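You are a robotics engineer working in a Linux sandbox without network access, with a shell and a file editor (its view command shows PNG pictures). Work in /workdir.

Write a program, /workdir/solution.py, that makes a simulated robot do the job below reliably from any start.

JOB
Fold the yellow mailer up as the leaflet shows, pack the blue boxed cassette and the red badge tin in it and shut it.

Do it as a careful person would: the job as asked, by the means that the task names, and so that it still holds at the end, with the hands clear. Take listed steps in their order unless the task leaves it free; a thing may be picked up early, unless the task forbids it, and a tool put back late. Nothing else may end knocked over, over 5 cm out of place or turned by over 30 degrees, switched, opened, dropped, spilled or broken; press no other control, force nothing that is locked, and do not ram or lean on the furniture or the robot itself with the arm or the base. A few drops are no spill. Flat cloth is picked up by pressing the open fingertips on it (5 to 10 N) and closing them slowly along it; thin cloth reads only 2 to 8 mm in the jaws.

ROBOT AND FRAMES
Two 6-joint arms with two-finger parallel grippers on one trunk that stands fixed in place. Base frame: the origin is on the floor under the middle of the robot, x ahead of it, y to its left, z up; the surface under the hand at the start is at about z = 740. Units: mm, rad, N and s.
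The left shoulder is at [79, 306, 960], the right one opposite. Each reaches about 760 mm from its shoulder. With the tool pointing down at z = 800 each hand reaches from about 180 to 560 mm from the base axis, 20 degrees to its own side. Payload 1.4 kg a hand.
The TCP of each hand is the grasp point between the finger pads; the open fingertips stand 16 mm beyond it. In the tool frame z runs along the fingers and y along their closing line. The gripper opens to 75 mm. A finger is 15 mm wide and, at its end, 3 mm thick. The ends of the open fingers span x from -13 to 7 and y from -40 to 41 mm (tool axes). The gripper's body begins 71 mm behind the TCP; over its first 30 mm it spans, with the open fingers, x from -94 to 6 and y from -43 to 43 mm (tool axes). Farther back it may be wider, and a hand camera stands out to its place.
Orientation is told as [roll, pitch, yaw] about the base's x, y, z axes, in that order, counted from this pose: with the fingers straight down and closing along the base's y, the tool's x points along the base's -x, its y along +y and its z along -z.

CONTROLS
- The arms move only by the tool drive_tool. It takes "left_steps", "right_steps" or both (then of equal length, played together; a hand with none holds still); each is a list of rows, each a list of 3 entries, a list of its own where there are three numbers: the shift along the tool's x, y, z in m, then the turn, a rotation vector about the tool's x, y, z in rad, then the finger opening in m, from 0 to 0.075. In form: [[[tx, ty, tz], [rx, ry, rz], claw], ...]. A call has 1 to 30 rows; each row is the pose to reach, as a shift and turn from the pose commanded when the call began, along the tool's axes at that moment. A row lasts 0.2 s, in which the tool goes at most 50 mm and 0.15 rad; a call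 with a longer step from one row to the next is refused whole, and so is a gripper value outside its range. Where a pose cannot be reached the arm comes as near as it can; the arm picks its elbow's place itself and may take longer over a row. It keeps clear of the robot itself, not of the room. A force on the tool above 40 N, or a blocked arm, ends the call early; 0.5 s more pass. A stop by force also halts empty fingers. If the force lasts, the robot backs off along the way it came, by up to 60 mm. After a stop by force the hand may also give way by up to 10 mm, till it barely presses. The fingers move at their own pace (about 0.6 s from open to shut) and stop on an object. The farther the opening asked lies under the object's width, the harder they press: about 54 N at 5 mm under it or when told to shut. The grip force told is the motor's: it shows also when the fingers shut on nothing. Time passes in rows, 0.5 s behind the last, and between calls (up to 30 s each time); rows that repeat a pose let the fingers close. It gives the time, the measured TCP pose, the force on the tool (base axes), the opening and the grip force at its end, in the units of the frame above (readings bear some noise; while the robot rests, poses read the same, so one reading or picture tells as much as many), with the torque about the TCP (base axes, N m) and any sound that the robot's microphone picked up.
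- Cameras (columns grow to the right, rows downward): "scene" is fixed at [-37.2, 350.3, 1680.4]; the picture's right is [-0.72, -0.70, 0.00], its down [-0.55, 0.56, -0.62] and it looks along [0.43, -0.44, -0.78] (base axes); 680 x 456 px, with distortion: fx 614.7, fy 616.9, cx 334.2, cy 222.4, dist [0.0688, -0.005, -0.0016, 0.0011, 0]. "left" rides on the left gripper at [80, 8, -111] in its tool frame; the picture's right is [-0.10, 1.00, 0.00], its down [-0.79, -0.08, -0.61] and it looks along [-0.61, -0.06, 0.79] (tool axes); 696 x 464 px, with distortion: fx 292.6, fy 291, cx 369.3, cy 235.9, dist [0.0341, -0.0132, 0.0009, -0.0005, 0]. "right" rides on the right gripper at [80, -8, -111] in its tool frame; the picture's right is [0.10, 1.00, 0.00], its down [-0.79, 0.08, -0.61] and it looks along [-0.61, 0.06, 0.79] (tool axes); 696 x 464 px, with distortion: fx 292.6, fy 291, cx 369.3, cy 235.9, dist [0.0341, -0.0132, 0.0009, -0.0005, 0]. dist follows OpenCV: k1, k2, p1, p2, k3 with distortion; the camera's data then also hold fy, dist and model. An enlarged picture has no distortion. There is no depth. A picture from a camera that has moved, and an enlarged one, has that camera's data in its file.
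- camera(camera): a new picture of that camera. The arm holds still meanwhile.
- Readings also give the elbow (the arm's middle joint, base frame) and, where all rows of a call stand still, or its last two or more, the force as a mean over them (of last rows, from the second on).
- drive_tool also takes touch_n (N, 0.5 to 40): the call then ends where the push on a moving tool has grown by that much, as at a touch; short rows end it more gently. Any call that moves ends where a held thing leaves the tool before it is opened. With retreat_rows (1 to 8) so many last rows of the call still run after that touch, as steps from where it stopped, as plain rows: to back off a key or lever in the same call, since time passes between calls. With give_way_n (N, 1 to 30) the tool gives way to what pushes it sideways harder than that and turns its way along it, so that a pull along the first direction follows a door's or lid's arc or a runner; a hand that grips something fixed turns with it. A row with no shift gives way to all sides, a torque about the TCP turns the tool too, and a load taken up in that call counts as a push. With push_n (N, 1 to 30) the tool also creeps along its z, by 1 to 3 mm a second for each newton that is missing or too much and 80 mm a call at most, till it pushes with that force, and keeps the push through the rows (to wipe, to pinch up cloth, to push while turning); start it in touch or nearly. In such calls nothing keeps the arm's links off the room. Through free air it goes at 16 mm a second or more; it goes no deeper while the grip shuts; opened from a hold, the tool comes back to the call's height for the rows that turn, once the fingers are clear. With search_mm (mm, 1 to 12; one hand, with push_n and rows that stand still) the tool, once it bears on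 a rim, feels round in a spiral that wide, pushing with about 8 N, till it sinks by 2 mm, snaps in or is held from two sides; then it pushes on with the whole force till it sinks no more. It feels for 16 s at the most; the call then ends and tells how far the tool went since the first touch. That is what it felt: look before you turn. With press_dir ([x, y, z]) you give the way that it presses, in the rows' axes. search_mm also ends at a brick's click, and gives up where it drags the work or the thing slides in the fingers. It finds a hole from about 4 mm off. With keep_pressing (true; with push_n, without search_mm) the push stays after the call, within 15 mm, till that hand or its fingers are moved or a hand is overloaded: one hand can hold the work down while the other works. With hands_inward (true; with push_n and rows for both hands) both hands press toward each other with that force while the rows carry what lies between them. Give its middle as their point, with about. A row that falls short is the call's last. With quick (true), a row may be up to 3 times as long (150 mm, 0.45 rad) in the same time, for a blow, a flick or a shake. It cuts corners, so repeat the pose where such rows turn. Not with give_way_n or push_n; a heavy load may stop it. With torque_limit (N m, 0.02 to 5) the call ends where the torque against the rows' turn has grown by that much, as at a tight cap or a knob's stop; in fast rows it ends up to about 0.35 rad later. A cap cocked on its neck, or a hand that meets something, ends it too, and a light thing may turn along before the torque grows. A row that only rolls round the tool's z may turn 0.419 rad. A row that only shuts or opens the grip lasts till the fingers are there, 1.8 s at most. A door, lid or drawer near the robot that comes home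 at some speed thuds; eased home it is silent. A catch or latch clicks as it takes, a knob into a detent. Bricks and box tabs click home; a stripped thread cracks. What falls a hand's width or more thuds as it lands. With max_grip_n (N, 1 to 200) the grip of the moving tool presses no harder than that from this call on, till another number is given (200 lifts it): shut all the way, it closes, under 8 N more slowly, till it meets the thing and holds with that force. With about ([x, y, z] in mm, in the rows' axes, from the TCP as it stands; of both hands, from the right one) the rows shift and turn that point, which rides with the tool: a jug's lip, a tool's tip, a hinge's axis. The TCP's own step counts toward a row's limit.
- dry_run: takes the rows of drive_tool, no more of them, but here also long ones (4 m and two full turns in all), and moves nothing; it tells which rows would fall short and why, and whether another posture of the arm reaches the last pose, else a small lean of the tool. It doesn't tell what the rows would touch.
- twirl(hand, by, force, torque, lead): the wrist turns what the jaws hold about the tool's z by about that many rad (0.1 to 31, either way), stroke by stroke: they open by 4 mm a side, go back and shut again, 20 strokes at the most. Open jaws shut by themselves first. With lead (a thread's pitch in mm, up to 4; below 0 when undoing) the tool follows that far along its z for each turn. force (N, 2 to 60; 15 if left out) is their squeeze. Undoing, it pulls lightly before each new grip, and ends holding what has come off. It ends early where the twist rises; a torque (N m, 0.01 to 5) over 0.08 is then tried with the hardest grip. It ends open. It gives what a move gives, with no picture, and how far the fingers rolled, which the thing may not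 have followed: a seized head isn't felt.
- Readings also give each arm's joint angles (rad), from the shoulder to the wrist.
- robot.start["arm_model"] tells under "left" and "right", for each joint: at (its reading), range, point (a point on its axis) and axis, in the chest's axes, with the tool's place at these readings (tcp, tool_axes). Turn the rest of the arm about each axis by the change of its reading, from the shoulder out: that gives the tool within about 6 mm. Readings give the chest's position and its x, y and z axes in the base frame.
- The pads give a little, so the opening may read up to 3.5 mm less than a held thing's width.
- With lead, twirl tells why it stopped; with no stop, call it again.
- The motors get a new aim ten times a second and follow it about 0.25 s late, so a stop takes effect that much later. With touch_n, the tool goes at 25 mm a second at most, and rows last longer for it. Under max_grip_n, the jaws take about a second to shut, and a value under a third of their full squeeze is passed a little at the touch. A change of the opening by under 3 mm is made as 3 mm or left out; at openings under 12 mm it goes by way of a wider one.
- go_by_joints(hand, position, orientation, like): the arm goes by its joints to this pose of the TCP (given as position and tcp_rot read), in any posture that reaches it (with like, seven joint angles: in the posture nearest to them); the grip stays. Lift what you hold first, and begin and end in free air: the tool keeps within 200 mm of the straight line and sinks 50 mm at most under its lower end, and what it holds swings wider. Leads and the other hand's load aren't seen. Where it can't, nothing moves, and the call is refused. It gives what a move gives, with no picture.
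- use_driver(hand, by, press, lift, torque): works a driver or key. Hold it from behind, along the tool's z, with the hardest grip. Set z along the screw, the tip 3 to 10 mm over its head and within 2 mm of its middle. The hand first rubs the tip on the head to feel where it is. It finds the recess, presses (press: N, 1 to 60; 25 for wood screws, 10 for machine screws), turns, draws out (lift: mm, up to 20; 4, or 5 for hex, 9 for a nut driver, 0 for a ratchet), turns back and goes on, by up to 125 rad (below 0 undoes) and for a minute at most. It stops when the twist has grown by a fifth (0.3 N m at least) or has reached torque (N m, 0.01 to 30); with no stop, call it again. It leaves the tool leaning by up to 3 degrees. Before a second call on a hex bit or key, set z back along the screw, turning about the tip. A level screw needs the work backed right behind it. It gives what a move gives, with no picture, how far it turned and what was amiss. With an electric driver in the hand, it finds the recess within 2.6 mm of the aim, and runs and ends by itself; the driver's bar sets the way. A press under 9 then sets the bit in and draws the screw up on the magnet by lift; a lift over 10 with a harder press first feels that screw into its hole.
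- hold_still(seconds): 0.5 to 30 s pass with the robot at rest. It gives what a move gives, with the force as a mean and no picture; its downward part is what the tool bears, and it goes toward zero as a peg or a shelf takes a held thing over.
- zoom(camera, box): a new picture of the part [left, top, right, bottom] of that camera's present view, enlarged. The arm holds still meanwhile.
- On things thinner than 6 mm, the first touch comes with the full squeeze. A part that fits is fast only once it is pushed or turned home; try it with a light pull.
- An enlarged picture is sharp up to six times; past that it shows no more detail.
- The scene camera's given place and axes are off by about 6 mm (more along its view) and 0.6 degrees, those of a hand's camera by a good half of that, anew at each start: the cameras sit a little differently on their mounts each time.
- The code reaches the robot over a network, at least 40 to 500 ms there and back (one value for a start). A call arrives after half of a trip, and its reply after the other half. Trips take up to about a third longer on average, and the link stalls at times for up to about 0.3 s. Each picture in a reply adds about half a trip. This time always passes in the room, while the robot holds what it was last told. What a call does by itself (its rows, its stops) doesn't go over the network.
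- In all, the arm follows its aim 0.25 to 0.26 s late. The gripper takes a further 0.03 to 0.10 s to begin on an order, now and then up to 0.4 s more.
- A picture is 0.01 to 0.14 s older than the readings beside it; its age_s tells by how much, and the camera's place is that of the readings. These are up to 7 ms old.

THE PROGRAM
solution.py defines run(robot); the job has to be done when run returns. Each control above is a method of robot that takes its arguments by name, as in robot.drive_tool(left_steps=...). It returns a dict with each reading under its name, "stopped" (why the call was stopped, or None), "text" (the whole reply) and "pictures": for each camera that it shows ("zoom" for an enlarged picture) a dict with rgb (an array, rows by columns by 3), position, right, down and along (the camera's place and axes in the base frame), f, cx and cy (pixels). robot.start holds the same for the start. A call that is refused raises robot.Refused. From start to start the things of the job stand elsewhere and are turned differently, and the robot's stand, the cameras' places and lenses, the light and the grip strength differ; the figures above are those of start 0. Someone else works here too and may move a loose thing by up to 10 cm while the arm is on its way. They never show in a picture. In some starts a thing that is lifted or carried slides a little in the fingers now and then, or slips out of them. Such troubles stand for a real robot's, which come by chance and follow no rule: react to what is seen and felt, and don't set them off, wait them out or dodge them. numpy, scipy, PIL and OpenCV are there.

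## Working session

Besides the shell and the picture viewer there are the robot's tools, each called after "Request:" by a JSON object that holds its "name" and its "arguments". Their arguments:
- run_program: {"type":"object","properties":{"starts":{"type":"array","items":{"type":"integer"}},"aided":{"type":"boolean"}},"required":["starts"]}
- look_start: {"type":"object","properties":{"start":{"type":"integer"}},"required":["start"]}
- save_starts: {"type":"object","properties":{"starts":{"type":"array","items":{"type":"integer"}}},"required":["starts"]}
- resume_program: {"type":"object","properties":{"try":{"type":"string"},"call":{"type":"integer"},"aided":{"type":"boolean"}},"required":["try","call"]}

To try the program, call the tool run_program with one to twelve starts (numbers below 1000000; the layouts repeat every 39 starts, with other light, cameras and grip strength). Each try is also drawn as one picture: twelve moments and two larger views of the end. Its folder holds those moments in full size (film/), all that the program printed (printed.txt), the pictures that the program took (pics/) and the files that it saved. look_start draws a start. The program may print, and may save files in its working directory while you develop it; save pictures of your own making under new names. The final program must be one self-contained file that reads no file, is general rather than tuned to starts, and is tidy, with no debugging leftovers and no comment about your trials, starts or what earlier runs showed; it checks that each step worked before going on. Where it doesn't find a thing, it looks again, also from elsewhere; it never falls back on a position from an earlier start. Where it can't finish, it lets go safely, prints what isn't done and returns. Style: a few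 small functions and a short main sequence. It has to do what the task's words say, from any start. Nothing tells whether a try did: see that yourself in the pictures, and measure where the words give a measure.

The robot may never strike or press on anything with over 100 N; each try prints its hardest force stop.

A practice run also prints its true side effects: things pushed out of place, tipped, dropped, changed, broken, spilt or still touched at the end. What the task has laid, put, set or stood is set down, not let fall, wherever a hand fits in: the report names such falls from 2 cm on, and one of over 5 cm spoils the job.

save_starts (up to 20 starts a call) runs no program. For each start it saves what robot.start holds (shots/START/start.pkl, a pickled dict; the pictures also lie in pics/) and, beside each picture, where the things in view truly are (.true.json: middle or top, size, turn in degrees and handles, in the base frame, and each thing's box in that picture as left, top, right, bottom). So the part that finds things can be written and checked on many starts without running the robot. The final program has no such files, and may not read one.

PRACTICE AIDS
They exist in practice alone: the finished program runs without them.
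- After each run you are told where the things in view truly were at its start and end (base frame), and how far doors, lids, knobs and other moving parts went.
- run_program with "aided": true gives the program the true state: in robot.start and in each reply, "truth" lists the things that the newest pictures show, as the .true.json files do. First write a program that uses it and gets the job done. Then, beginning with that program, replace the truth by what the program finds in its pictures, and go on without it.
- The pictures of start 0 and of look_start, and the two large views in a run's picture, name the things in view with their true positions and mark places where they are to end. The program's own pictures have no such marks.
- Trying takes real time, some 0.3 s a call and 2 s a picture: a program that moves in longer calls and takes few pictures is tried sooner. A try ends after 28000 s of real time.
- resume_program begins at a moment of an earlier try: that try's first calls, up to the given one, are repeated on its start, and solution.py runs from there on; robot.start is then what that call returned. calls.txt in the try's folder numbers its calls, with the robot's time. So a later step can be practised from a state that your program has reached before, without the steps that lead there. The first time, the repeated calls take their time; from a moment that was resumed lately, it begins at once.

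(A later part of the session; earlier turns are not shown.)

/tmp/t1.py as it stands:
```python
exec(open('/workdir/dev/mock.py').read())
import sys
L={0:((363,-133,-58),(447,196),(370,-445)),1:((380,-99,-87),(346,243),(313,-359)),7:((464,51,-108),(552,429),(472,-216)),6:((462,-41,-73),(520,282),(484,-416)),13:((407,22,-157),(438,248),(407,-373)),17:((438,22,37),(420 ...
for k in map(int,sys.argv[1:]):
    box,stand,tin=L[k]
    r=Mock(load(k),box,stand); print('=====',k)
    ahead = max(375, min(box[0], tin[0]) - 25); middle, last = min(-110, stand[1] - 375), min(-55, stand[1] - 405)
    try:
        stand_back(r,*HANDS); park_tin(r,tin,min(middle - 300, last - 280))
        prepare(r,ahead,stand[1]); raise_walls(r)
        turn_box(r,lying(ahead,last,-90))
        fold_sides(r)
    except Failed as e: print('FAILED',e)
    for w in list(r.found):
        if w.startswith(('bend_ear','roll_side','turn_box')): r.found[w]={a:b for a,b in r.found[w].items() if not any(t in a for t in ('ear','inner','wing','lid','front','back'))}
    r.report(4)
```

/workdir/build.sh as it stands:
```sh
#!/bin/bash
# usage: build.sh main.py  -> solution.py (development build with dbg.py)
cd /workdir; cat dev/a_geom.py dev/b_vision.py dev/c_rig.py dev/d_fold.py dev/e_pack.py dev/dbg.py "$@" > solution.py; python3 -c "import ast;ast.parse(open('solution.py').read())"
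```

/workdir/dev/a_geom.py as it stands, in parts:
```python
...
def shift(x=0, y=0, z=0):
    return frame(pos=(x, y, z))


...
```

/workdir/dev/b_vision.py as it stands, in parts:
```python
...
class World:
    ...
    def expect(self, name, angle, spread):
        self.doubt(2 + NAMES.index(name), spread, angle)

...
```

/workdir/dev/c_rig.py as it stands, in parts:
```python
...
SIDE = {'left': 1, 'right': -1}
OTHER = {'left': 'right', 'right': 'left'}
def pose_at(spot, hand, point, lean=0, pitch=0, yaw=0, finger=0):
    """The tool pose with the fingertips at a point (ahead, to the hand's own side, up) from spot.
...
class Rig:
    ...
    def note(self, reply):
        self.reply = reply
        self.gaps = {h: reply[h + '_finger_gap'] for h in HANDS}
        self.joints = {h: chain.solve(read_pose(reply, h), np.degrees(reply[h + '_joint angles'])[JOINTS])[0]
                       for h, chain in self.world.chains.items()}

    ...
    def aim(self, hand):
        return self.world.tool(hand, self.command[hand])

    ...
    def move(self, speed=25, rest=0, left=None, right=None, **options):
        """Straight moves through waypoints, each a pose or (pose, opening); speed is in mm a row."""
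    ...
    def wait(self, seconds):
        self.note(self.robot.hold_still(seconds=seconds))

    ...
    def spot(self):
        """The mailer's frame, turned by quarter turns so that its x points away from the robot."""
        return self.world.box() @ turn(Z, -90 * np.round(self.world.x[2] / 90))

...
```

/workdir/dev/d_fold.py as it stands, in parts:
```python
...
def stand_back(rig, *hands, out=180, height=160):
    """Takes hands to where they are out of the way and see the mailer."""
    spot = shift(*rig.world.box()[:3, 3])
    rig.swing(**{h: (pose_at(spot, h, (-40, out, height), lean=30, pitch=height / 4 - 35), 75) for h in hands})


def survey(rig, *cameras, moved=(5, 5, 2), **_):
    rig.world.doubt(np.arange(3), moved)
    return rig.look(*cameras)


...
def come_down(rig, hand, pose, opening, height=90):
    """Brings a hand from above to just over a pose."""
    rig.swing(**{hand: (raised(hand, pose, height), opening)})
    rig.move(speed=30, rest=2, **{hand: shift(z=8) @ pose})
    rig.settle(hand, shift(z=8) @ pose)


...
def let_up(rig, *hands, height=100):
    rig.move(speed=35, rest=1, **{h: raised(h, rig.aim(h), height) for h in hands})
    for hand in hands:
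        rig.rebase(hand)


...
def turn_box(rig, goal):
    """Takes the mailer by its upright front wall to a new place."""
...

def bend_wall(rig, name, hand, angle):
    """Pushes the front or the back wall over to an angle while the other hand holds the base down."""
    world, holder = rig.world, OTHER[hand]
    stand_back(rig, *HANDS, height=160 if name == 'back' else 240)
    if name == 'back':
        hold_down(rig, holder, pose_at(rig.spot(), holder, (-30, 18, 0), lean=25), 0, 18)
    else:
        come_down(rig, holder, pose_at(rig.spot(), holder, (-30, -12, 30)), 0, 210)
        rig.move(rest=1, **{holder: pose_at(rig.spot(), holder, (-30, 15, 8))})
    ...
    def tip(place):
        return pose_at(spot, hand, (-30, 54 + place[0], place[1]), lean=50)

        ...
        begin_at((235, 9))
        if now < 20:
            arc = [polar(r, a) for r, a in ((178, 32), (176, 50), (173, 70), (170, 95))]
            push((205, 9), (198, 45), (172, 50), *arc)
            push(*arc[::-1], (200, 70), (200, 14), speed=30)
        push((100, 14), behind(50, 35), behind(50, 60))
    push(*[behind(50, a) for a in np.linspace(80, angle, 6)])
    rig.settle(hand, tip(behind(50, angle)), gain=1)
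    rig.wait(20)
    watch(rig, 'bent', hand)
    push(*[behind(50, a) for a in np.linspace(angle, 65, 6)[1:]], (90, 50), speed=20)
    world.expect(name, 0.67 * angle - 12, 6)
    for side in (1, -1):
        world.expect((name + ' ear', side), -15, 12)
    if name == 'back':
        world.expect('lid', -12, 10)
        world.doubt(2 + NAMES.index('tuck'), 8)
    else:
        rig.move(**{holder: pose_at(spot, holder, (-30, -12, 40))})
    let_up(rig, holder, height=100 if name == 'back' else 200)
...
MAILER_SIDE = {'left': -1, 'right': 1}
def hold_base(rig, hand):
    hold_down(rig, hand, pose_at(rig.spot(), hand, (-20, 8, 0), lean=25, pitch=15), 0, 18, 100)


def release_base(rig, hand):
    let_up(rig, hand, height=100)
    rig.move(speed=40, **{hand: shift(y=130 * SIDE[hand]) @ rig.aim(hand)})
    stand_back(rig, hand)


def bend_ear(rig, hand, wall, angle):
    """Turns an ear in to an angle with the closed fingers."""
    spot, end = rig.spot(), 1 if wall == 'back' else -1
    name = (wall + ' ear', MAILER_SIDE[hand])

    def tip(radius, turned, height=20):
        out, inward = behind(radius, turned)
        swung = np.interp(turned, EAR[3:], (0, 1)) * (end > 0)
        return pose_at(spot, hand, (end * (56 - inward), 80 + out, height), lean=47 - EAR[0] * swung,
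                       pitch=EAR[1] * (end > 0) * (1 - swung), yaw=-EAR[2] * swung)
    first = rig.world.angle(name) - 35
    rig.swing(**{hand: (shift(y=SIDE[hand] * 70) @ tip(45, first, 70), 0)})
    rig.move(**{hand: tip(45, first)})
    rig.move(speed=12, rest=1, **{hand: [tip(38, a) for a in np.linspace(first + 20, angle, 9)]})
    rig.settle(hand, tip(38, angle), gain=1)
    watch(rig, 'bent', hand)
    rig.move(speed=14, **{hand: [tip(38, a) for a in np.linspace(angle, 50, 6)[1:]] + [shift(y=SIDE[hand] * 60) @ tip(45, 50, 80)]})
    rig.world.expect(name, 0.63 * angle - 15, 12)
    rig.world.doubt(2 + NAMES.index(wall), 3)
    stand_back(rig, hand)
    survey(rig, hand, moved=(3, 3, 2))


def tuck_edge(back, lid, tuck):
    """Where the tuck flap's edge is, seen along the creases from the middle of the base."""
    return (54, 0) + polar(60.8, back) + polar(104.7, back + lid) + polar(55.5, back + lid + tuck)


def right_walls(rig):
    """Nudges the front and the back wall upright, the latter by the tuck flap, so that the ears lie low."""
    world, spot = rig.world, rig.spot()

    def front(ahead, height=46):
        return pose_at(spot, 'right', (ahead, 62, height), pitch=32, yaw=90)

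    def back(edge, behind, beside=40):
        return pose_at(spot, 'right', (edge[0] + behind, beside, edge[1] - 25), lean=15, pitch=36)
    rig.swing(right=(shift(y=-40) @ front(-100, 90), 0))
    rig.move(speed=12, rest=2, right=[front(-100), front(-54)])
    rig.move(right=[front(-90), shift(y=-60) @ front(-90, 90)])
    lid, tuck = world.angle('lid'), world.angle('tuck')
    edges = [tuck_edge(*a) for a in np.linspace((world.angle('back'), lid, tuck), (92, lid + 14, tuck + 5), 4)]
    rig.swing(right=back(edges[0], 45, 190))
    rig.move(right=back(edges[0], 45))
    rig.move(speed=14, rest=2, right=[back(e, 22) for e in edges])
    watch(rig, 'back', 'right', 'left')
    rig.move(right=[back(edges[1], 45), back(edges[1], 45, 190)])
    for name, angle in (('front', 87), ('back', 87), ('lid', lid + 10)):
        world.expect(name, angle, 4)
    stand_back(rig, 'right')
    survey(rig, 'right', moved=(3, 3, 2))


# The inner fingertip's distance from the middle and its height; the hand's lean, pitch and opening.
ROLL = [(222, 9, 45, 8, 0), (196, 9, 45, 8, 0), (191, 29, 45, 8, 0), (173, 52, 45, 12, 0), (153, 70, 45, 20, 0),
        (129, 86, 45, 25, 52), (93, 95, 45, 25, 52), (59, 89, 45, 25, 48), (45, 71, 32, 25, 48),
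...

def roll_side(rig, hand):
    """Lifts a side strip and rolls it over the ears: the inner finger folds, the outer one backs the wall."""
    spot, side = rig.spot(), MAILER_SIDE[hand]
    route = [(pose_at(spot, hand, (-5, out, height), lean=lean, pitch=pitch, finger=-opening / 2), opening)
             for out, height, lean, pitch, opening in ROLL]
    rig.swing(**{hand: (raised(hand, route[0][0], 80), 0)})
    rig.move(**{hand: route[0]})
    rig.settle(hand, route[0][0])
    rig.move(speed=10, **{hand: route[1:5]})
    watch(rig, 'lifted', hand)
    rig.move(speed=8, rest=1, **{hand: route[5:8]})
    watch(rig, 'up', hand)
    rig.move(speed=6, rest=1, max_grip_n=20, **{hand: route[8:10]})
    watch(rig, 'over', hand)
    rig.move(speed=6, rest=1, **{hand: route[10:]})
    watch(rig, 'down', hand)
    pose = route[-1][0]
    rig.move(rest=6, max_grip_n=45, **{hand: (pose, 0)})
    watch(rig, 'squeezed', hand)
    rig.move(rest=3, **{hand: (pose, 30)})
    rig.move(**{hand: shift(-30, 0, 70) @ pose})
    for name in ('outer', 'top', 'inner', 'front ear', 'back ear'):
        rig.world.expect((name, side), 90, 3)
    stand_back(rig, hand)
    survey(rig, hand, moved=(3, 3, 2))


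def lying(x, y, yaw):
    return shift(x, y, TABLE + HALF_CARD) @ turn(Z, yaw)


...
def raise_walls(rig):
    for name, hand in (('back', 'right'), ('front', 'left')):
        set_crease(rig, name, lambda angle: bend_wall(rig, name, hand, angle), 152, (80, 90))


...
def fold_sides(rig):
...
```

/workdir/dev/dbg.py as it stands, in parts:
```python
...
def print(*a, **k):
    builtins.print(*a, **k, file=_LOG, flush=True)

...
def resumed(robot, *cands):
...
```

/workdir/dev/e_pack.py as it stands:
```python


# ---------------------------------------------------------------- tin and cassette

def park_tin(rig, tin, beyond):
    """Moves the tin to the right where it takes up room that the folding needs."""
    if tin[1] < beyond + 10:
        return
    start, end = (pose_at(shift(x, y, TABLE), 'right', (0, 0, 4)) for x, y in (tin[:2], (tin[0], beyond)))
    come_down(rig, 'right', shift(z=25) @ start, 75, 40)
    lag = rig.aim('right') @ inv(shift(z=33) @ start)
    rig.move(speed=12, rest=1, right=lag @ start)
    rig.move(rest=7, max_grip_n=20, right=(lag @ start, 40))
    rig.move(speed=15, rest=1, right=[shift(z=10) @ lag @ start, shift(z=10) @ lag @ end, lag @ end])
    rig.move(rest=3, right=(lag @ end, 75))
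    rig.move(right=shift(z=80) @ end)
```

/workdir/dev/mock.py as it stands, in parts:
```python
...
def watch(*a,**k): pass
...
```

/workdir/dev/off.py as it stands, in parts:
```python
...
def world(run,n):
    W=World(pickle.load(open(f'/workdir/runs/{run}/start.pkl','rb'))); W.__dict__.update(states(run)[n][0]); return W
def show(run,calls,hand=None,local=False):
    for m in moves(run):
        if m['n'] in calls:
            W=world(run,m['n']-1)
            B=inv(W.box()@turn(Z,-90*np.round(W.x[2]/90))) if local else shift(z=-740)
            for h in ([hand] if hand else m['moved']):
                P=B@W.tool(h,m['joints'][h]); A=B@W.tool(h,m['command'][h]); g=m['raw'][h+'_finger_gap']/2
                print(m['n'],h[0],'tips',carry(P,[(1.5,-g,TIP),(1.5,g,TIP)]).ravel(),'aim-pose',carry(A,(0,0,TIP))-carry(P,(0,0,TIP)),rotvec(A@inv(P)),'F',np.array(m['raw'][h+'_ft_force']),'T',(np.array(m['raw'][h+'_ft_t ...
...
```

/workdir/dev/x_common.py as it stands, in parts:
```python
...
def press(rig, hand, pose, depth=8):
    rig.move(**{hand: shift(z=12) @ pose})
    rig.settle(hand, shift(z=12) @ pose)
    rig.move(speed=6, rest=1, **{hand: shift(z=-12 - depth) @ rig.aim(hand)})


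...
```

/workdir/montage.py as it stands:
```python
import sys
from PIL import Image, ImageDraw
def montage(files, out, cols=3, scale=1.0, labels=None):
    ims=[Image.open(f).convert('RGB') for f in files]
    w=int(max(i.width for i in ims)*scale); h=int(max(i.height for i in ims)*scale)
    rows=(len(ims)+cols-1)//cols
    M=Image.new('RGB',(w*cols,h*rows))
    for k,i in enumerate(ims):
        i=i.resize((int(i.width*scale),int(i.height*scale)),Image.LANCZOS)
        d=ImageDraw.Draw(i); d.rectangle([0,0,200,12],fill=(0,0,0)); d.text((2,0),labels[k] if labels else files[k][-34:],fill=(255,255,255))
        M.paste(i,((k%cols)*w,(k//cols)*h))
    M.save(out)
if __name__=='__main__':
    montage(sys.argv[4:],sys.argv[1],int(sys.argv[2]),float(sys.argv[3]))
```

```bash
cd /workdir
python3 - <<'EOF'
import re
s=open('dev/d_fold.py').read()
s=s.replace("""    rig.wait(20)
    watch(rig, 'bent', hand)""","""    rig.wait(HOLD[name])
    watch(rig, 'bent', hand)""")
s=s.replace("def bend_wall(","HOLD = {'back': 60, 'front': 90}\n\n\ndef bend_wall(")
s=s.replace("world.expect(name, 0.67 * angle - 12, 6)","world.expect(name, 0.67 * angle - 5, 6)")
s=s.replace("""    watch(rig, 'bent', hand)
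    rig.move(speed=14, **{hand: [tip(38, a) for a in np.linspace(angle, 50, 6)[1:]] + [shift(y=SIDE[hand] * 60) @ tip(45, 50, 80)]})
    rig.world.expect(name, 0.63 * angle - 15, 12)""","""    rig.wait(12)
    watch(rig, 'bent', hand)
    rig.move(speed=14, **{hand: [tip(34, 135, 24), tip(30, 110, 32), tip(30, 85, 40), tip(30, 60, 48),
                                 shift(y=SIDE[hand] * 60) @ tip(45, 50, 80)]})
    rig.world.expect(name, 0.63 * angle - 10, 12)""")
s=s[:s.index("ROLL = [")]+"""ROLL = [(222, 9, 50, 8, 0), (174, 9, 50, 8, 0), (165, 30, 48, 8, 0), (146, 53, 45, 15, 0), (122, 68, 45, 22, 38),
        (90, 75, 45, 25, 38), (58, 70, 45, 25, 38), (54, 50, 30, 25, 36), (60, 37, 15, 25, 26),
        (69, 30, 5, 25, 16), (75, 28, 0, 25, 10)]
"""+s[s.index("\n\ndef roll_side"):]
s=s.replace("route[1:5]","route[1:4]").replace("route[5:8]","route[4:7]").replace("route[8:10]","route[7:9]").replace("route[10:]","route[9:]")
s=s.replace("    right_walls(rig)\n    roll_side","    roll_side")
s=s.replace("""    rig.move(rest=3, **{hand: (pose, 30)})
    rig.move(**{hand: shift(-30, 0, 70) @ pose})""","""    rig.move(speed=4, rest=2, **{hand: shift(z=-8) @ pose})
    watch(rig, 'pressed', hand)
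    rig.move(rest=3, **{hand: (pose, 30)})
    rig.move(**{hand: shift(-30, 0, 70) @ pose})""")
open('dev/d_fold.py','w').write(s)
s=open('dev/c_rig.py').read()
s=s.replace("""        self.note(self.robot.hold_still(seconds=seconds))""","""        for part in np.diff([*range(0, seconds, 30), seconds]):
            self.note(self.robot.hold_still(seconds=int(part)))""")
open('dev/c_rig.py','w').write(s)
EOF
cat > dev/x5.py <<'EOF'


def run(robot):
    rig, c = resumed(robot, ('027_start1', 161), ('027_start0', 218)); W = rig.world
    try:
        raise_walls(rig)
        turn_box(rig, lying(375, -162 if c[1] == 161 else -209, -90))
        fold_sides(rig)
    except Failed as e:
        print('FAILED', e)
    rig.robot.hold_still(seconds=0.5)
EOF
./build.sh dev/x_common.py dev/x5.py; python3 /tmp/t1.py 1 | grep -v '^turn' | tail -22
```

```text
===== 1
come_down:39<bend_wall:211 r:body/tuck=4
bend_wall:212<raise_walls:391 r:body/lid=10 r:wrist/tuck=5
bear_down:45<bend_wall:213 r:body/lid=10 r:wrist/tuck=5
stand_back:21<follow:64 r:finger/tuck=9
roll_side:350<fold_sides:408 l:body/cassette=-8 l:wrist/cassette=-8
roll_side:352<fold_sides:408 l:wrist/cassette=-8
time 598.1 pics 25
```

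```bash
cd /workdir; sed -i 's/ROLL = \[(222, 9, 50, 8, 0), (174, 9, 50, 8, 0), (165, 30, 48, 8, 0)/ROLL = [(220, 9, 45, 8, 0), (176, 9, 50, 8, 0), (166, 30, 48, 8, 0)/' dev/d_fold.py; ./build.sh dev/x_common.py dev/x5.py
```

```text
(no output)
```

Request:
{"name": "resume_program", "arguments": {"try": "027_start1", "call": 161, "aided": true}}

```text
start 1: the program ran to its end; ended at 584 s after 92 calls; force stops 0; side effects: tape mailer is still touched; picture: runs/035_start1/film.png
truly, at the start (base frame, mm): yellow mailer middle [380.0, -99.0, 741.0], turned -87.0 degrees; blue boxed cassette middle [346.0, 243.0, 783.0], turned -89.0 degrees; yellow mailer inside top [384.0, -98.0, 743.0], turned -87.0 degrees; red badge tin middle [313.0, -359.0, 749.0], turned 164.0 degrees; yellow mailer left front ear middle [290.0, 0.0, 741.0], turned to -0.0 degrees (shut 90.0, open 0.0); yellow mailer left wall top middle [371.0, 49.0, 741.0], turned to 0.0 degrees (shut 90.0, open 0.0); yellow mailer left inner wall middle [369.0, 82.0, 741.0], turned to 0.0 degrees (shut 90.0, open 0.0); yellow mailer left outer wall middle [373.0, 15.0, 741.0], turned to -0.0 degrees (shut 90.0, open 0.0); yellow mailer right front ear middle [303.0, -207.0, 741.0], turned to -0.0 degrees (shut 90.0, open 0.0); yellow mailer right outer wall middle [387.0, -213.0, 741.0], turned to -0.0 degrees (shut 90.0, open 0.0); yellow mailer right wall top middle [389.0, -246.0, 741.0], turned to 0.0 degrees (shut 90.0, open 0.0); yellow mailer front wall middle [296.0, -104.0, 741.0], turned to 0.0 degrees (shut 90.0, open 0.0); yellow mailer right inner wall middle [391.0, -280.0, 741.0], turned to 0.0 degrees (shut 90.0, open 0.0); yellow mailer left back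 ear middle [456.0, 10.0, 741.0], turned to 0.0 degrees (shut 90.0, open 0.0); yellow mailer right back ear middle [469.0, -197.0, 741.0], turned to 0.0 degrees (shut 90.0, open 0.0); cassette stand middle [346.0, 243.0, 750.0], turned -89.0 degrees
truly, at the end (base frame, mm): yellow mailer middle [418.0, -181.0, 741.0], turned -114.0 degrees; blue boxed cassette middle [346.0, 243.0, 783.0], turned -89.0 degrees; yellow mailer inside top [421.0, -182.0, 743.0], turned -114.0 degrees; red badge tin middle [313.0, -442.0, 749.0], turned 163.0 degrees; yellow mailer front wall middle [363.0, -156.0, 771.0], turned to 78.2 degrees (shut 90.0, open 0.0); yellow mailer back wall middle [472.0, -205.0, 772.0], turned to 80.7 degrees (shut 90.0, open 0.0); yellow mailer left lid wing middle [542.0, -132.0, 845.0], turned to 0.1 degrees (shut 90.0, open 0.0); yellow mailer left back ear middle [522.0, -116.0, 769.0], turned to -26.2 degrees (shut 90.0, open 0.0); yellow mailer left inner wall middle [490.0, -18.0, 754.0], turned to 23.5 degrees (shut 90.0, open 0.0); yellow mailer left front ear middle [415.0, -95.0, 775.0], turned to 94.8 degrees (shut 90.0, open 0.0); yellow mailer right front ear middle [316.0, -249.0, 769.0], turned to -12.5 degrees (shut 90.0, open 0.0); yellow mailer right outer wall middle [372.0, -285.0, 742.0], turned to 0.4 degrees (shut 90.0, open 0.0); yellow mailer left wall top middle [477.0, -45.0, 742.0], turned to 1.2 degrees (shut 90.0, open 0.0); yellow mailer left outer wall middle [464.0, -76.0, 741.0], turned to 0.0 degrees (shut 90.0, open 0.0); yellow mailer right back ear middle [440.0, -301.0, 769.0], turned to -26.2 degrees (shut 90.0, open 0.0); yellow mailer right wall top middle [358.0, -316.0, 742.0], turned to -0.5 degrees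 (shut 90.0, open 0.0)
truly, parts that move: yellow mailer left front ear turns from 90 (shut) to 0 (open) degrees: -0 at the start, -26.9 to 160.7 on the way, 94.8 at the end; yellow mailer left wall top turns from 90 (shut) to 0 (open) degrees: 0 at the start, -0.5 to 1.5 on the way, 1.2 at the end; yellow mailer left inner wall turns from 90 (shut) to 0 (open) degrees: 0 at the start, 0 to 23.6 on the way, 23.5 at the end; yellow mailer left outer wall turns from 90 (shut) to 0 (open) degrees: -0 at the start, -1.6 to 0.7 on the way, 0 at the end; yellow mailer right front ear turns from 90 (shut) to 0 (open) degrees: -0 at the start, -26.9 to -0 on the way, -12.5 at the end; yellow mailer right outer wall turns from 90 (shut) to 0 (open) degrees: -0 at the start, -0 to 0.7 on the way, 0.4 at the end; yellow mailer right wall top turns from 90 (shut) to 0 (open) degrees: 0 at the start, -0.5 to 0 on the way, -0.5 at the end; yellow mailer front wall turns from 90 (shut) to 0 (open) degrees: 0 at the start, 0 to 146 on the way, 78.2 at the end
```

```bash
cd /workdir; cut -c1-300 runs/035_start1/log.txt
```

```text
resumed ('027_start1', 161) 0.7657710685597818
[168] fit1 r found [146 163] box [380.  -84.2 178.6] err [-9.   3.8  0.6] tilt 0 front 24/25 tuck 29/29
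[181] bent r tips [-32. -12.  24. -32. -12.  24.] aim-pose [14. 10.  3.] F [ -3. -14.   8.] gap 0.0 front=24 back=152 lid=-50 tuck=12 back earR=-49 back earL=-49 [([389.0, -88.0, 741.0], 178.0, 0)]
[187] fit2 lr found [289 375] box [385.3 -82.  178.9] err [-3.7  6.   0.9] tilt 0 front 24/24 back 87/87 lid -27/-26 tuck 24/22 back earR -15/-26! back earL -26/-26
[195] fit3 l found [ 94 118] box [384.1 -82.3 178.9] err [-4.9  5.7  0.9] tilt 0 front 24/24 back 87/87 lid -27/-26 tuck 24/22 back earL -26/-26 innerL 24/24
[207] bent l tips [-31.   9.  28. -31.   9.  28.] aim-pose [15. -8.  2.] F [-1.  8.  6.] gap 0.0 front=146 back=86 lid=-26 front earR=-27 back earR=-26 front earL=-27 back earL=-26 [([389.0, -91.0, 741.0], 178.0, 0)]
[214] fit4 lr found [288 365] box [381.6 -90.7 178.3] err [-7.4  0.3  0.3] tilt 0 front 85/87 back 86/86 lid -26/-26 tuck 24/22 front earR -15/-12 front earL -13/-12 back earL -26/-26 innerL 24/24
[224] fit5 lr found [491 694] box [ 375.8 -168.6  -91. ] err [-7.2  5.4  1. ] tilt 0 front earR -13/-12 back earR -29/-26 innerR 23/23 front earL -12/-12 back earL -26/-26 innerL 24/24
[237] bent l tips [-34.  47.  19. -34.  47.  19.] aim-pose [ -2. -11.  -0.] F [-3. 22. 17.] gap 0.0 front=100 back=81 lid=-26 front earR=-12 back earR=-26 front earL=18 back earL=-26 innerL=24 [([417.0, -187.0, 742.0], -114.0, 0)]
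[240] fit7 l found [152 254] box [ 411.6 -178.6 -112.9] err [-5.4  4.4  1.1] tilt 0 front 85/87 back 86/81! lid -26/-26 front earR -13/-12 back earR -29/-26 front earL 87/7! back earL -26/-26
[248] bent l tips [-40.  48.  16. -40.  48.  16.] aim-pose [-1. -2.  4.] F [ 6. -4. -3.] gap 0.0 front=78 back=81 lid=-26 front earR=-12 back earR=-26 front earL=159 back earL=-26 innerL=24 [([418.0, -181.0, 741.0], -114.0, 0)]
[251] fit8 l found [229 278] box [ 406.7 -178.2 -113.7] err [-11.3   2.8   0.3] tilt 0 front 78/78 back 80/81 lid -25/-26 front earR -13/-12 back earR -29/-26 front earL 95/95 back earL -26/-26
FAILED the left hand cannot reach [ 536. -116.  772.]
```

```bash
cd /workdir; cat dev/off.py; cat > /tmp/s.py <<'EOF'
exec(open('/workdir/dev/off.py').read())
show('035_start1', range(224,238), 'right')
show('035_start1', range(224,238), 'left')
EOF
python3 /tmp/s.py | cut -c1-220; ls runs/035_start1/film runs/035_start1/pics | tail -32 | tr '\n' ' '
```

```text
"""offline helpers: exec the dev modules, load a start"""
import pickle, sys
for f in ('a_geom','b_vision','c_rig'):
    exec(open(f'/workdir/dev/{f}.py').read())
np.set_printoptions(suppress=True, precision=1, linewidth=220)
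def load(k): return pickle.load(open(f'/workdir/shots/{k}/start.pkl','rb'))
def lean_dir(x=0, y=0): return unit((np.tan(np.radians(x)), np.tan(np.radians(y)), -1))
def moves(run):
    out=[]
    with open(f'/workdir/runs/{run}/moves.pkl','rb') as f:
        while True:
            try: out.append(pickle.load(f))
            except EOFError: return out
def jacobian(ch,q):
    links=ch.links(q); now=links[-1]@ch.tool
    axes=np.array([t[:3,:3]@a for t,a in zip(links,ch.axes)])
    arms=now[:3,3]-np.array([carry(t,p) for t,p in zip(links,ch.points)])
    return np.hstack([np.cross(axes,arms)/1000,axes]).T
def states(run):
    out={}
    with open(f'/workdir/runs/{run}/states.pkl','rb') as f:
        while True:
            try: n,w,r=pickle.load(f); out[n]=(w,r)
            except EOFError: return out
def world(run,n):
    W=World(pickle.load(open(f'/workdir/runs/{run}/start.pkl','rb'))); W.__dict__.update(states(run)[n][0]); return W
def show(run,calls,hand=None,local=False):
    for m in moves(run):
        if m['n'] in calls:
            W=world(run,m['n']-1)
            B=inv(W.box()@turn(Z,-90*np.round(W.x[2]/90))) if local else shift(z=-740)
            for h in ([hand] if hand else m['moved']):
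                P=B@W.tool(h,m['joints'][h]); A=B@W.tool(h,m['command'][h]); g=m['raw'][h+'_finger_gap']/2
                print(m['n'],h[0],'tips',carry(P,[(1.5,-g,TIP),(1.5,g,TIP)]).ravel(),'aim-pose',carry(A,(0,0,TIP))-carry(P,(0,0,TIP)),rotvec(A@inv(P)),'F',np.array(m['raw'][h+'_ft_force']),'T',(np.array(m['raw'][h+'_ft_torque'])*100).round(),m['out'] or '')
def fitdata(run,k):
    d,args,x,truth=pickle.load(open(f'/workdir/runs/{run}/fit{k:03d}.pkl','rb'))
    W=World(pickle.load(open(f'/workdir/runs/{run}/start.pkl','rb'))); ch=W.chains; W.__dict__.update(d); W.chains=ch
    return W,[View(*a) for a in args],truth
225 r tips [ 343.1 -177.7   97.6  343.1 -177.7   97.6] aim-pose [12.6  1.4  3.7] [ 0.3 -2.3 -1.8] F [ 4.3 -0.2 -1.9] T [-2.  5.  7.] 
226 r tips [ 369.4 -174.3   14.2  369.4 -174.3   14.2] aim-pose [-13.7  -1.9  -4.9] [-0.4  1.9  1. ] F [-4.4 -1.6  2.4] T [2. 6. 7.] 
227 r tips [ 363.7 -174.3   10.6  363.7 -174.3   10.6] aim-pose [-14.5  -2.9  -3.6] [-0.4  1.8  1. ] F [ 2.8 -0.8  0.3] T [ 3.  7. 10.] 
228 r tips [ 359.2 -175.9    9.5  359.2 -175.9    9.5] aim-pose [-13.8  -2.2  -3. ] [-0.4  1.6  1.1] F [ 5.3  0.8 -3.8] T [10.  7.  8.] 
229 r tips [ 357.7 -175.4    9.1  357.7 -175.4    9.1] aim-pose [-13.8  -2.8  -2.6] [-0.4  1.6  1. ] F [ 3.9  0.4 -3.5] T [5. 8. 7.] 
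230 r tips [ 361.3 -169.3    3.1  361.3 -169.3    3.1] aim-pose [-17.4  -8.9   3.4] [-3.2  1.9  1.4] F [-4.5 -9.7 27.8] T [-4. 23.  9.] 
231 r tips [ 361.3 -168.6    3.8  361.3 -168.6    3.8] aim-pose [-17.6  -9.4   3. ] [-3.4  2.   1.4] F [ -4.7 -10.2  28.6] T [-5. 25. 12.] 
232 r tips [ 362.1 -168.5    4.3  362.1 -168.5    4.3] aim-pose [-18.3  -9.5   2.5] [-3.7  2.   1.3] F [-2.  -6.7 14.1] T [12.  6.  4.] 
233 r tips [ 385.3 -173.3    4.8  385.3 -173.3    4.8] aim-pose [-41.5  -4.7   1.9] [-2.2  7.1  2.7] F [-1.4 -9.5 20.6] T [14. 20.  5.] 
234 r tips [ 386.9 -174.7    4.7  386.9 -174.7    4.7] aim-pose [-43.1  -3.3   1.9] [-1.8  7.4  2.9] F [  1.1 -10.2  21.1] T [17. 59. 18.] 
235 r tips [ 387.  -175.     4.7  387.  -175.     4.7] aim-pose [-43.2  -3.    1.9] [-1.6  7.4  3. ] F [  1.7 -10.9  20.3] T [31. 56. 23.] 
225 l tips [331.7 -14.1 180.7 332.3  50.6 143.1] aim-pose [ 2.9 -0.4 -0.4] [ 0.1 -0.5  0.8] F [-5.7  2.5 -0.1] T [ 0.  9. -9.] 
226 l tips [332.3 -14.  180.8 332.7  50.7 143.2] aim-pose [ 2.4 -0.5 -0.5] [ 0.1 -0.5  0.7] F [-4.1  2.2 -0.8] T [-4. 11. -9.] 
227 l tips [332.3 -14.1 180.8 332.7  50.6 143.2] aim-pose [ 2.4 -0.4 -0.5] [ 0.1 -0.5  0.7] F [-3.7  3.   0.2] T [-2.  4. -7.] 
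228 l tips [332.4 -14.1 180.8 332.8  50.6 143.2] aim-pose [ 2.3 -0.4 -0.5] [ 0.1 -0.5  0.7] F [-4.   1.4  1.7] T [  0.   6. -11.] 
229 l tips [332.4 -14.1 180.8 332.8  50.6 143.2] aim-pose [ 2.3 -0.4 -0.5] [ 0.1 -0.5  0.7] F [-3.1  1.9  0.4] T [  1.   4. -10.] 
230 l tips [332.5 -14.2 180.9 332.9  50.5 143.3] aim-pose [ 2.2 -0.3 -0.6] [ 0.1 -0.5  0.7] F [-3.9  1.8  0. ] T [  4.  10. -10.] 
231 l tips [281.1  17.3  66.1 281.1  17.3  66.1] aim-pose [ 4.5 -6.8  5.3] [-3.  -1.3 -0.4] F [-1.8 -0.2  2.3] T [10. -2. -2.] 
232 l tips [278.2 -55.4  21.9 278.2 -55.4  21.9] aim-pose [ 7.4 -4.1 -0.5] [-0.5 -0.9  1.1] F [-3.7  5.6  5.7] T [ 7.  2. -1.] 
233 l tips [ 340.4 -110.3   22.   340.4 -110.3   22. ] aim-pose [ 0.5 -9.9 -0.5] [-1.2 -1.7 -0.1] F [ 4.7 14.5 11.3] T [-12. -61.  89.] 
234 l tips [ 341.1 -117.9   21.3  341.1 -117.9   21.3] aim-pose [  0.  -12.   -0.7] [-1.4 -1.4 -0.4] F [-5.4 25.2 15.3] T [-43. -81. 106.] 
235 l tips [ 340.7 -118.5   21.3  340.7 -118.5   21.3] aim-pose [  0.  -13.4  -0.7] [-1.8 -1.6 -0.4] F [-5.8 28.4 16.7] T [-42. -85. 113.] 
 runs/035_start1/pics: 196_right.json 196_right.png 203_right.json 203_right.png 220_right.json 220_right.png 225_left.json 225_left.png 226_right.json 226_right.png 235_left.json 235_left.png 250_left.json 250_left.png 256_left.json 256_left.png 257_right.json 257_right.png 267_left.json 267_left.png 268_right.json 268_right.png 282_left.json 282_left.png 285_left.json 285_left.png 294_left.json 294_left.png 297_left.json 297_left.png 
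```

```bash
cd /workdir
python3 - <<'EOF'
s=open('dev/d_fold.py').read()
s=s.replace("HOLD = {'back': 60, 'front': 90}\n\n\n","").replace("rig.wait(HOLD[name])","rig.wait(20)").replace("0.67 * angle - 5, 6","0.67 * angle - 12, 6")
s=s.replace("def tuck_edge(","""def hold_ears(rig, hand):
    \"\"\"Nips both ears of one side and slides down them, which draws the front and the back wall upright.\"\"\"
    def at(height):
        return pose_at(rig.spot(), hand, (1, 80, height), pitch=22)
    come_down(rig, hand, at(12), 66, 110)
    watch(rig, 'down', hand)
    for _ in range(2):
        rig.move(rest=7, max_grip_n=15, **{hand: (rig.aim(hand), 0)})
        watch(rig, 'nipped', hand)
        rig.move(speed=4, rest=2, **{hand: shift(z=-18) @ rig.aim(hand)})
        watch(rig, 'slid', hand)
        if _ == 0:
            rig.move(rest=3, **{hand: (rig.aim(hand), 30)})
            rig.move(rest=1, **{hand: shift(z=18) @ rig.aim(hand)})
            watch(rig, 'open', hand)
    rig.press(hand, 15, keep_pressing=True)
    watch(rig, 'pressed', hand)


def tuck_edge(""")
open('dev/d_fold.py','w').write(s)
EOF
cat > dev/x5.py <<'EOF'


def run(robot):
    rig, c = resumed(robot, ('031_start1', 271)); W = rig.world
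    try:
        let_up(rig, 'left', height=110); stand_back(rig, 'left')
        survey(rig, 'left', 'right')
        hold_ears(rig, 'left')
        survey(rig, 'right')
        roll_side(rig, 'right')
    except Failed as e:
        print('FAILED', e)
    rig.robot.hold_still(seconds=0.5)
EOF
./build.sh dev/x_common.py dev/x5.py
```

```text
(no output)
```

Request:
{"name": "resume_program", "arguments": {"try": "031_start1", "call": 271, "aided": true}}

```text
start 1: the program ran to its end; ended at 565 s after 45 calls; force stops 0; side effects: tape mailer is still touched; tape mailer left back ear is still touched; picture: runs/036_start1/film.png
truly, at the start (base frame, mm): yellow mailer middle [380.0, -99.0, 741.0], turned -87.0 degrees; blue boxed cassette middle [346.0, 243.0, 783.0], turned -89.0 degrees; yellow mailer inside top [384.0, -98.0, 743.0], turned -87.0 degrees; red badge tin middle [313.0, -359.0, 749.0], turned 164.0 degrees; yellow mailer left front ear middle [290.0, 0.0, 741.0], turned to -0.0 degrees (shut 90.0, open 0.0); yellow mailer left wall top middle [371.0, 49.0, 741.0], turned to 0.0 degrees (shut 90.0, open 0.0); yellow mailer left inner wall middle [369.0, 82.0, 741.0], turned to 0.0 degrees (shut 90.0, open 0.0); yellow mailer left outer wall middle [373.0, 15.0, 741.0], turned to -0.0 degrees (shut 90.0, open 0.0); yellow mailer right front ear middle [303.0, -207.0, 741.0], turned to -0.0 degrees (shut 90.0, open 0.0); yellow mailer right outer wall middle [387.0, -213.0, 741.0], turned to -0.0 degrees (shut 90.0, open 0.0); yellow mailer right wall top middle [389.0, -246.0, 741.0], turned to 0.0 degrees (shut 90.0, open 0.0); yellow mailer front wall middle [296.0, -104.0, 741.0], turned to 0.0 degrees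 (shut 90.0, open 0.0); yellow mailer right inner wall middle [391.0, -280.0, 741.0], turned to 0.0 degrees (shut 90.0, open 0.0); yellow mailer left back ear middle [456.0, 10.0, 741.0], turned to 0.0 degrees (shut 90.0, open 0.0); yellow mailer right back ear middle [469.0, -197.0, 741.0], turned to 0.0 degrees (shut 90.0, open 0.0); cassette stand middle [346.0, 243.0, 750.0], turned -89.0 degrees
truly, at the end (base frame, mm): yellow mailer middle [398.0, -165.0, 741.0], turned -93.0 degrees; blue boxed cassette middle [346.0, 243.0, 783.0], turned -89.0 degrees; red badge tin middle [313.0, -442.0, 749.0], turned 163.0 degrees; yellow mailer left front ear middle [364.0, -70.0, 774.0], turned to 57.2 degrees (shut 90.0, open 0.0); yellow mailer left back ear middle [432.0, -92.0, 770.0], turned to 100.9 degrees (shut 90.0, open 0.0); yellow mailer left outer wall middle [405.0, -52.0, 742.0], turned to 0.7 degrees (shut 90.0, open 0.0); yellow mailer left wall top middle [407.0, -18.0, 742.0], turned to -0.5 degrees (shut 90.0, open 0.0); yellow mailer front wall middle [339.0, -162.0, 771.0], turned to 80.3 degrees (shut 90.0, open 0.0); yellow mailer back wall middle [451.0, -168.0, 772.0], turned to 91.8 degrees (shut 90.0, open 0.0); yellow mailer left inner wall middle [409.0, 13.0, 754.0], turned to 23.5 degrees (shut 90.0, open 0.0); yellow mailer left lid wing middle [477.0, -76.0, 851.0], turned to 0.1 degrees (shut 90.0, open 0.0); yellow mailer lid middle [472.0, -170.0, 850.0], turned to -26.2 degrees (shut 90.0, open 0.0); yellow mailer right wall top middle [391.0, -287.0, 793.0], turned to 32.5 degrees (shut 90.0, open 0.0); yellow mailer right inner wall middle [392.0, -260.0, 809.0], turned to 71.2 degrees (shut 90.0, open 0.0); yellow mailer right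 front ear middle [358.0, -245.0, 774.0], turned to 84.9 degrees (shut 90.0, open 0.0); yellow mailer right back ear middle [422.0, -248.0, 770.0], turned to 87.9 degrees (shut 90.0, open 0.0)
truly, parts that move: yellow mailer left front ear turns from 90 (shut) to 0 (open) degrees: -0 at the start, -0 to 57.2 on the way, 57.2 at the end; yellow mailer left wall top turns from 90 (shut) to 0 (open) degrees: 0 at the start, -0.5 to 0 on the way, -0.5 at the end; yellow mailer left inner wall turns from 90 (shut) to 0 (open) degrees: 0 at the start, 0 to 23.5 on the way, 23.5 at the end; yellow mailer left outer wall turns from 90 (shut) to 0 (open) degrees: -0 at the start, -0 to 1.4 on the way, 0.7 at the end; yellow mailer right front ear turns from 90 (shut) to 0 (open) degrees: -0 at the start, -0 to 92.1 on the way, 84.9 at the end; yellow mailer right outer wall turns from 90 (shut) to 0 (open) degrees: -0 at the start, -0 to 90.6 on the way, 51.6 at the end; yellow mailer right wall top turns from 90 (shut) to 0 (open) degrees: 0 at the start, 0 to 59 on the way, 32.5 at the end; yellow mailer front wall turns from 90 (shut) to 0 (open) degrees: 0 at the start, 0 to 80.3 on the way, 80.3 at the end
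```

```bash
cd /workdir; cut -c1-300 runs/036_start1/log.txt; p=runs/036_start1/pics; python3 montage.py /tmp/m.jpg 3 0.7 $(ls $p/*.png | tail -16 | head -6)
```

```text
resumed ('031_start1', 271) 1.0235563268947416
[276] fit1 lr found [449 687] box [ 380.1 -167.2  -90.4] err [-5.9  5.8  0.6] tilt 0 front earR 70/71 back earR 85/85 innerR 23/23 front earL 57/57 back earL 87/86 innerL 24/24
[280] down l tips [  1.  46.  21.   1. 112.  21.] aim-pose [ 1.  2. -2.] F [-3.  4.  2.] gap 65.6 front=80 back=73 lid=-25 front earR=71 back earR=85 innerR=23 front earL=57 back earL=86 innerL=24 [([386.0, -173.0, 741.0], -91.0, 0)]
[282] nipped l tips [ 1. 79. 21.  1. 81. 21.] aim-pose [ 1.  1. -1.] F [-1.  3.  1.] gap 2.6 front=80 back=73 lid=-25 front earR=71 back earR=85 innerR=23 front earL=57 back earL=88 innerL=24 [([387.0, -174.0, 742.0], -91.0, 0)]
[284] slid l tips [ 0. 79.  7.  0. 81.  7.] aim-pose [ 1.  1. -6.] F [-2.  0.  7.] gap 2.6 front=80 back=88 lid=-25 back earR=85 innerR=23 front earL=57 back earL=88 innerL=24 [([391.0, -173.0, 741.0], -92.0, 0)]
[287] open l tips [ 1. 65. 15.  1. 95. 15.] aim-pose [1. 1. 4.] F [ 0. -0. -3.] gap 30.4 front=80 back=85 lid=-25 front earR=71 back earR=85 innerR=23 front earL=52 back earL=86 innerL=24 [([392.0, -167.0, 741.0], -92.0, 0)]
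[289] nipped l tips [ 1. 80. 18.  1. 82. 18.] aim-pose [0. 0. 2.] F [-0.  1. -0.] gap 2.2 front=80 back=85 lid=-25 back earR=85 innerR=23 front earL=57 back earL=92 innerL=24 [([392.0, -169.0, 742.0], -92.0, 1)]
[291] slid l tips [-0. 81.  7. -0. 83.  7.] aim-pose [ 1. -1. -6.] F [ 0. -1. 10.] gap 2.2 front=80 back=93 lid=-25 back earR=85 innerR=23 front earL=57 back earL=92 innerL=24 [([394.0, -169.0, 741.0], -92.0, 0)]
[293] pressed l tips [ 0. 81.  6.  0. 83.  6.] aim-pose [ 1. -1. -5.] F [-3.  2. 17.] gap 2.2 front=80 back=93 lid=-25 back earR=85 innerR=23 front earL=57 back earL=92 innerL=24 [([394.0, -169.0, 741.0], -92.0, 0)]
[294] fit3 r found 0 box [ 380.1 -167.2  -90.4] err [-13.9   1.8   1.6] tilt 0 front 78/80 back 73/93! lid -24/-25 back earR 85/85 innerR 23/23 front earL 57/57 back earL 87/92! innerL 24/24
[300] lifted r tips [  -8. -150.   49.   -8. -150.   49.] aim-pose [3. 4. 4.] F [ 2. -7. -4.] gap 0.0 front=80 back=92 front earR=71 back earR=86 outerR=18 topR=12 innerR=49 front earL=57 back earL=96 innerL=24 [([394.0, -169.0, 742.0], -93.0, 0)]
[302] up r tips [ -2. -89.  44.  -2. -61.  71.] aim-pose [-3.  4. -1.] F [ 0. -4.  4.] gap 38.4 front=80 back=93 front earR=91 back earR=91 outerR=90 topR=46 innerR=32 front earL=57 back earL=98 [([398.0, -165.0, 741.0], -93.0, 0)]
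[304] over r tips [  1. -78.  33.   0. -54.  41.] aim-pose [-6. -7. -3.] F [0. 1. 0.] gap 25.3 front=80 back=92 front earR=92 back earR=95 outerR=90 topR=53 innerR=98 front earL=57 back earL=100 [([398.0, -165.0, 741.0], -93.0, 0)]
   [305] drive_tool: stopped in row 6 (right hand): the held thing left the tool; the commanded pose is now the measured one | 
[307] down r tips [  1. -77.  31.   1. -67.  31.] aim-pose [-6. -8. -3.] F [-4.  3.  6.] gap 9.9 front=80 back=92 front earR=90 back earR=90 outerR=90 topR=57 innerR=121 front earL=57 back earL=100 innerL=24 [([398.0, -165.0, 741.0], -93.0, 0)]
[309] squeezed r tips [  0. -77.  31.   0. -68.  31.] aim-pose [-5. -7. -3.] F [1. 4. 8.] gap 8.6 front=80 back=92 front earR=90 back earR=90 outerR=90 topR=58 innerR=121 front earL=57 back earL=100 innerL=24 [([398.0, -165.0, 741.0], -93.0, 0)]
[311] pressed r tips [ -2. -78.  26.  -2. -69.  26.] aim-pose [-3. -7. -6.] F [-9.  4. 29.] gap 8.6 front=80 back=92 front earR=90 back earR=90 outerR=90 topR=59 innerR=120 front earL=57 back earL=100 innerL=24 [([398.0, -165.0, 741.0], -93.0, 0)]
[315] fit5 r found 0 box [ 380.1 -167.2  -90.4] err [-17.9  -2.2   2.6] tilt 0 OVERRIDE front 78/80 back 93/92 lid -24/-26 front earR 90/85! topR 90/32! innerR 90/71! front earL 57/57 back earL 92/101! innerL 24/24
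```

```bash
cd /workdir; python3 - <<'EOF'
s=open('dev/d_fold.py').read()
a=s.index("def hold_ears"); b=s.index("def tuck_edge(")
s=s[:a]+'''def hold_ears(rig, hand):
    """Nips both ears of one side and slides down them, which draws the front and the back wall upright."""
    come_down(rig, hand, pose_at(rig.spot(), hand, (0, 80, 6), pitch=22), 60, 110)
    start = rig.aim(hand)
    for again in (True, False):
        rig.move(rest=7, max_grip_n=15, **{hand: (start, 0)})
        watch(rig, 'nipped', hand)
        rig.move(speed=4, rest=2, **{hand: shift(z=-17) @ start})
        watch(rig, 'slid', hand)
        if again:
            rig.move(rest=2, **{hand: (rig.aim(hand), 16)})
            rig.move(rest=1, **{hand: shift(z=3) @ start})
            watch(rig, 'open', hand)
    rig.press(hand, 15, keep_pressing=True)
    for name in ('front', 'back', ('front ear', MAILER_SIDE[hand]), ('back ear', MAILER_SIDE[hand])):
        rig.world.expect(name, 91, 3)
    survey(rig, OTHER[hand], moved=(5, 5, 2))


'''+s[b:]
s=s.replace("""    rig.move(**{hand: tip(45, first)})
    rig.move(speed=12, rest=1, **{hand: [tip(38, a) for a in np.linspace(first + 20, angle, 9)]})
""","""    rig.move(**{hand: tip(45, first, 11)})
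    rig.move(speed=12, rest=1, **{hand: [tip(np.interp(a, (20, 70), (42, 38)), a, np.interp(a, (20, 70), (11, 20)))
                                         for a in np.linspace(first + 20, angle, 9)]})
""")
open('dev/d_fold.py','w').write(s)
EOF
cat > dev/x5.py <<'EOF'


def run(robot):
    rig, c = resumed(robot, ('031_start1', 271)); W = rig.world
    try:
        bend_ear(rig, 'right', 'front', 155)
        let_up(rig, 'left', height=110); stand_back(rig, 'left')
        hold_base(rig, 'right')
        survey(rig, 'left')
        bend_ear(rig, 'left', 'front', 155)
        release_base(rig, 'right')
        survey(rig, 'left', 'right')
        hold_ears(rig, 'left')
        roll_side(rig, 'right')
    except Failed as e:
        print('FAILED', e)
    rig.robot.hold_still(seconds=0.5)
EOF
./build.sh dev/x_common.py dev/x5.py
```

```text
(no output)
```

Request:
{"name": "resume_program", "arguments": {"try": "031_start1", "call": 271, "aided": true}}

```text
start 1: the program ran to its end; ended at 620 s after 64 calls; force stops 1, the hardest at 50 N; side effects: tape mailer is still touched; tape mailer left front ear is still touched; tape mailer right side is still touched; tape mailer right inner is still touched; picture: runs/037_start1/film.png
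truly, at the start (base frame, mm): yellow mailer middle [380.0, -99.0, 741.0], turned -87.0 degrees; blue boxed cassette middle [346.0, 243.0, 783.0], turned -89.0 degrees; yellow mailer inside top [384.0, -98.0, 743.0], turned -87.0 degrees; red badge tin middle [313.0, -359.0, 749.0], turned 164.0 degrees; yellow mailer left front ear middle [290.0, 0.0, 741.0], turned to -0.0 degrees (shut 90.0, open 0.0); yellow mailer left wall top middle [371.0, 49.0, 741.0], turned to 0.0 degrees (shut 90.0, open 0.0); yellow mailer left inner wall middle [369.0, 82.0, 741.0], turned to 0.0 degrees (shut 90.0, open 0.0); yellow mailer left outer wall middle [373.0, 15.0, 741.0], turned to -0.0 degrees (shut 90.0, open 0.0); yellow mailer right front ear middle [303.0, -207.0, 741.0], turned to -0.0 degrees (shut 90.0, open 0.0); yellow mailer right outer wall middle [387.0, -213.0, 741.0], turned to -0.0 degrees (shut 90.0, open 0.0); yellow mailer right wall top middle [389.0, -246.0, 741.0], turned to 0.0 degrees (shut 90.0, open 0.0); yellow mailer front wall middle [296.0, -104.0, 741.0], turned to 0.0 degrees (shut 90.0, open 0.0); yellow mailer right inner wall middle [391.0, -280.0, 741.0], turned to 0.0 degrees (shut 90.0, open 0.0); yellow mailer left back ear middle [456.0, 10.0, 741.0], turned to 0.0 degrees (shut 90.0, open 0.0); yellow mailer right back ear middle [469.0, -197.0, 741.0], turned to 0.0 degrees (shut 90.0, open 0.0); cassette stand middle [346.0, 243.0, 750.0], turned -89.0 degrees
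truly, at the end (base frame, mm): yellow mailer middle [391.0, -167.0, 741.0], turned -91.0 degrees; blue boxed cassette middle [346.0, 243.0, 783.0], turned -89.0 degrees; yellow mailer right inner wall middle [390.0, -231.0, 782.0], turned to 112.0 degrees (shut 90.0, open 0.0); yellow mailer right wall top middle [389.0, -249.0, 805.0], turned to 37.0 degrees (shut 90.0, open 0.0); yellow mailer left front ear middle [362.0, -87.0, 770.0], turned to 90.4 degrees (shut 90.0, open 0.0); yellow mailer right outer wall middle [389.0, -251.0, 772.0], turned to 89.4 degrees (shut 90.0, open 0.0); yellow mailer right front ear middle [359.0, -247.0, 770.0], turned to 89.5 degrees (shut 90.0, open 0.0); yellow mailer left outer wall middle [393.0, -53.0, 742.0], turned to 0.2 degrees (shut 90.0, open 0.0); yellow mailer left back ear middle [435.0, -86.0, 777.0], turned to 86.2 degrees (shut 90.0, open 0.0); yellow mailer right back ear middle [432.0, -248.0, 777.0], turned to 89.2 degrees (shut 90.0, open 0.0); yellow mailer left wall top middle [393.0, -19.0, 742.0], turned to -0.5 degrees (shut 90.0, open 0.0); yellow mailer front wall middle [337.0, -166.0, 772.0], turned to 90.4 degrees (shut 90.0, open 0.0); yellow mailer left inner wall middle [394.0, 12.0, 754.0], turned to 23.5 degrees (shut 90.0, open 0.0); yellow mailer back wall middle [456.0, -168.0, 770.0], turned to 68.5 degrees (shut 90.0, open 0.0); yellow mailer right lid wing middle [504.0, -263.0, 835.0], turned to 1.2 degrees (shut 90.0, open 0.0); yellow mailer left lid wing middle [507.0, -75.0, 834.0], turned to 0.1 degrees (shut 90.0, open 0.0)
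truly, parts that move: yellow mailer left front ear turns from 90 (shut) to 0 (open) degrees: -0 at the start, -0 to 155.4 on the way, 90.4 at the end; yellow mailer left wall top turns from 90 (shut) to 0 (open) degrees: 0 at the start, -0.5 to 0 on the way, -0.5 at the end; yellow mailer left inner wall turns from 90 (shut) to 0 (open) degrees: 0 at the start, 0 to 23.5 on the way, 23.5 at the end; yellow mailer left outer wall turns from 90 (shut) to 0 (open) degrees: -0 at the start, -0 to 0.7 on the way, 0.2 at the end; yellow mailer right front ear turns from 90 (shut) to 0 (open) degrees: -0 at the start, -0 to 141.3 on the way, 89.5 at the end; yellow mailer right outer wall turns from 90 (shut) to 0 (open) degrees: -0 at the start, -0 to 90.4 on the way, 89.4 at the end; yellow mailer right wall top turns from 90 (shut) to 0 (open) degrees: 0 at the start, 0 to 48.4 on the way, 37 at the end; yellow mailer front wall turns from 90 (shut) to 0 (open) degrees: 0 at the start, 0 to 92.5 on the way, 90.4 at the end
```

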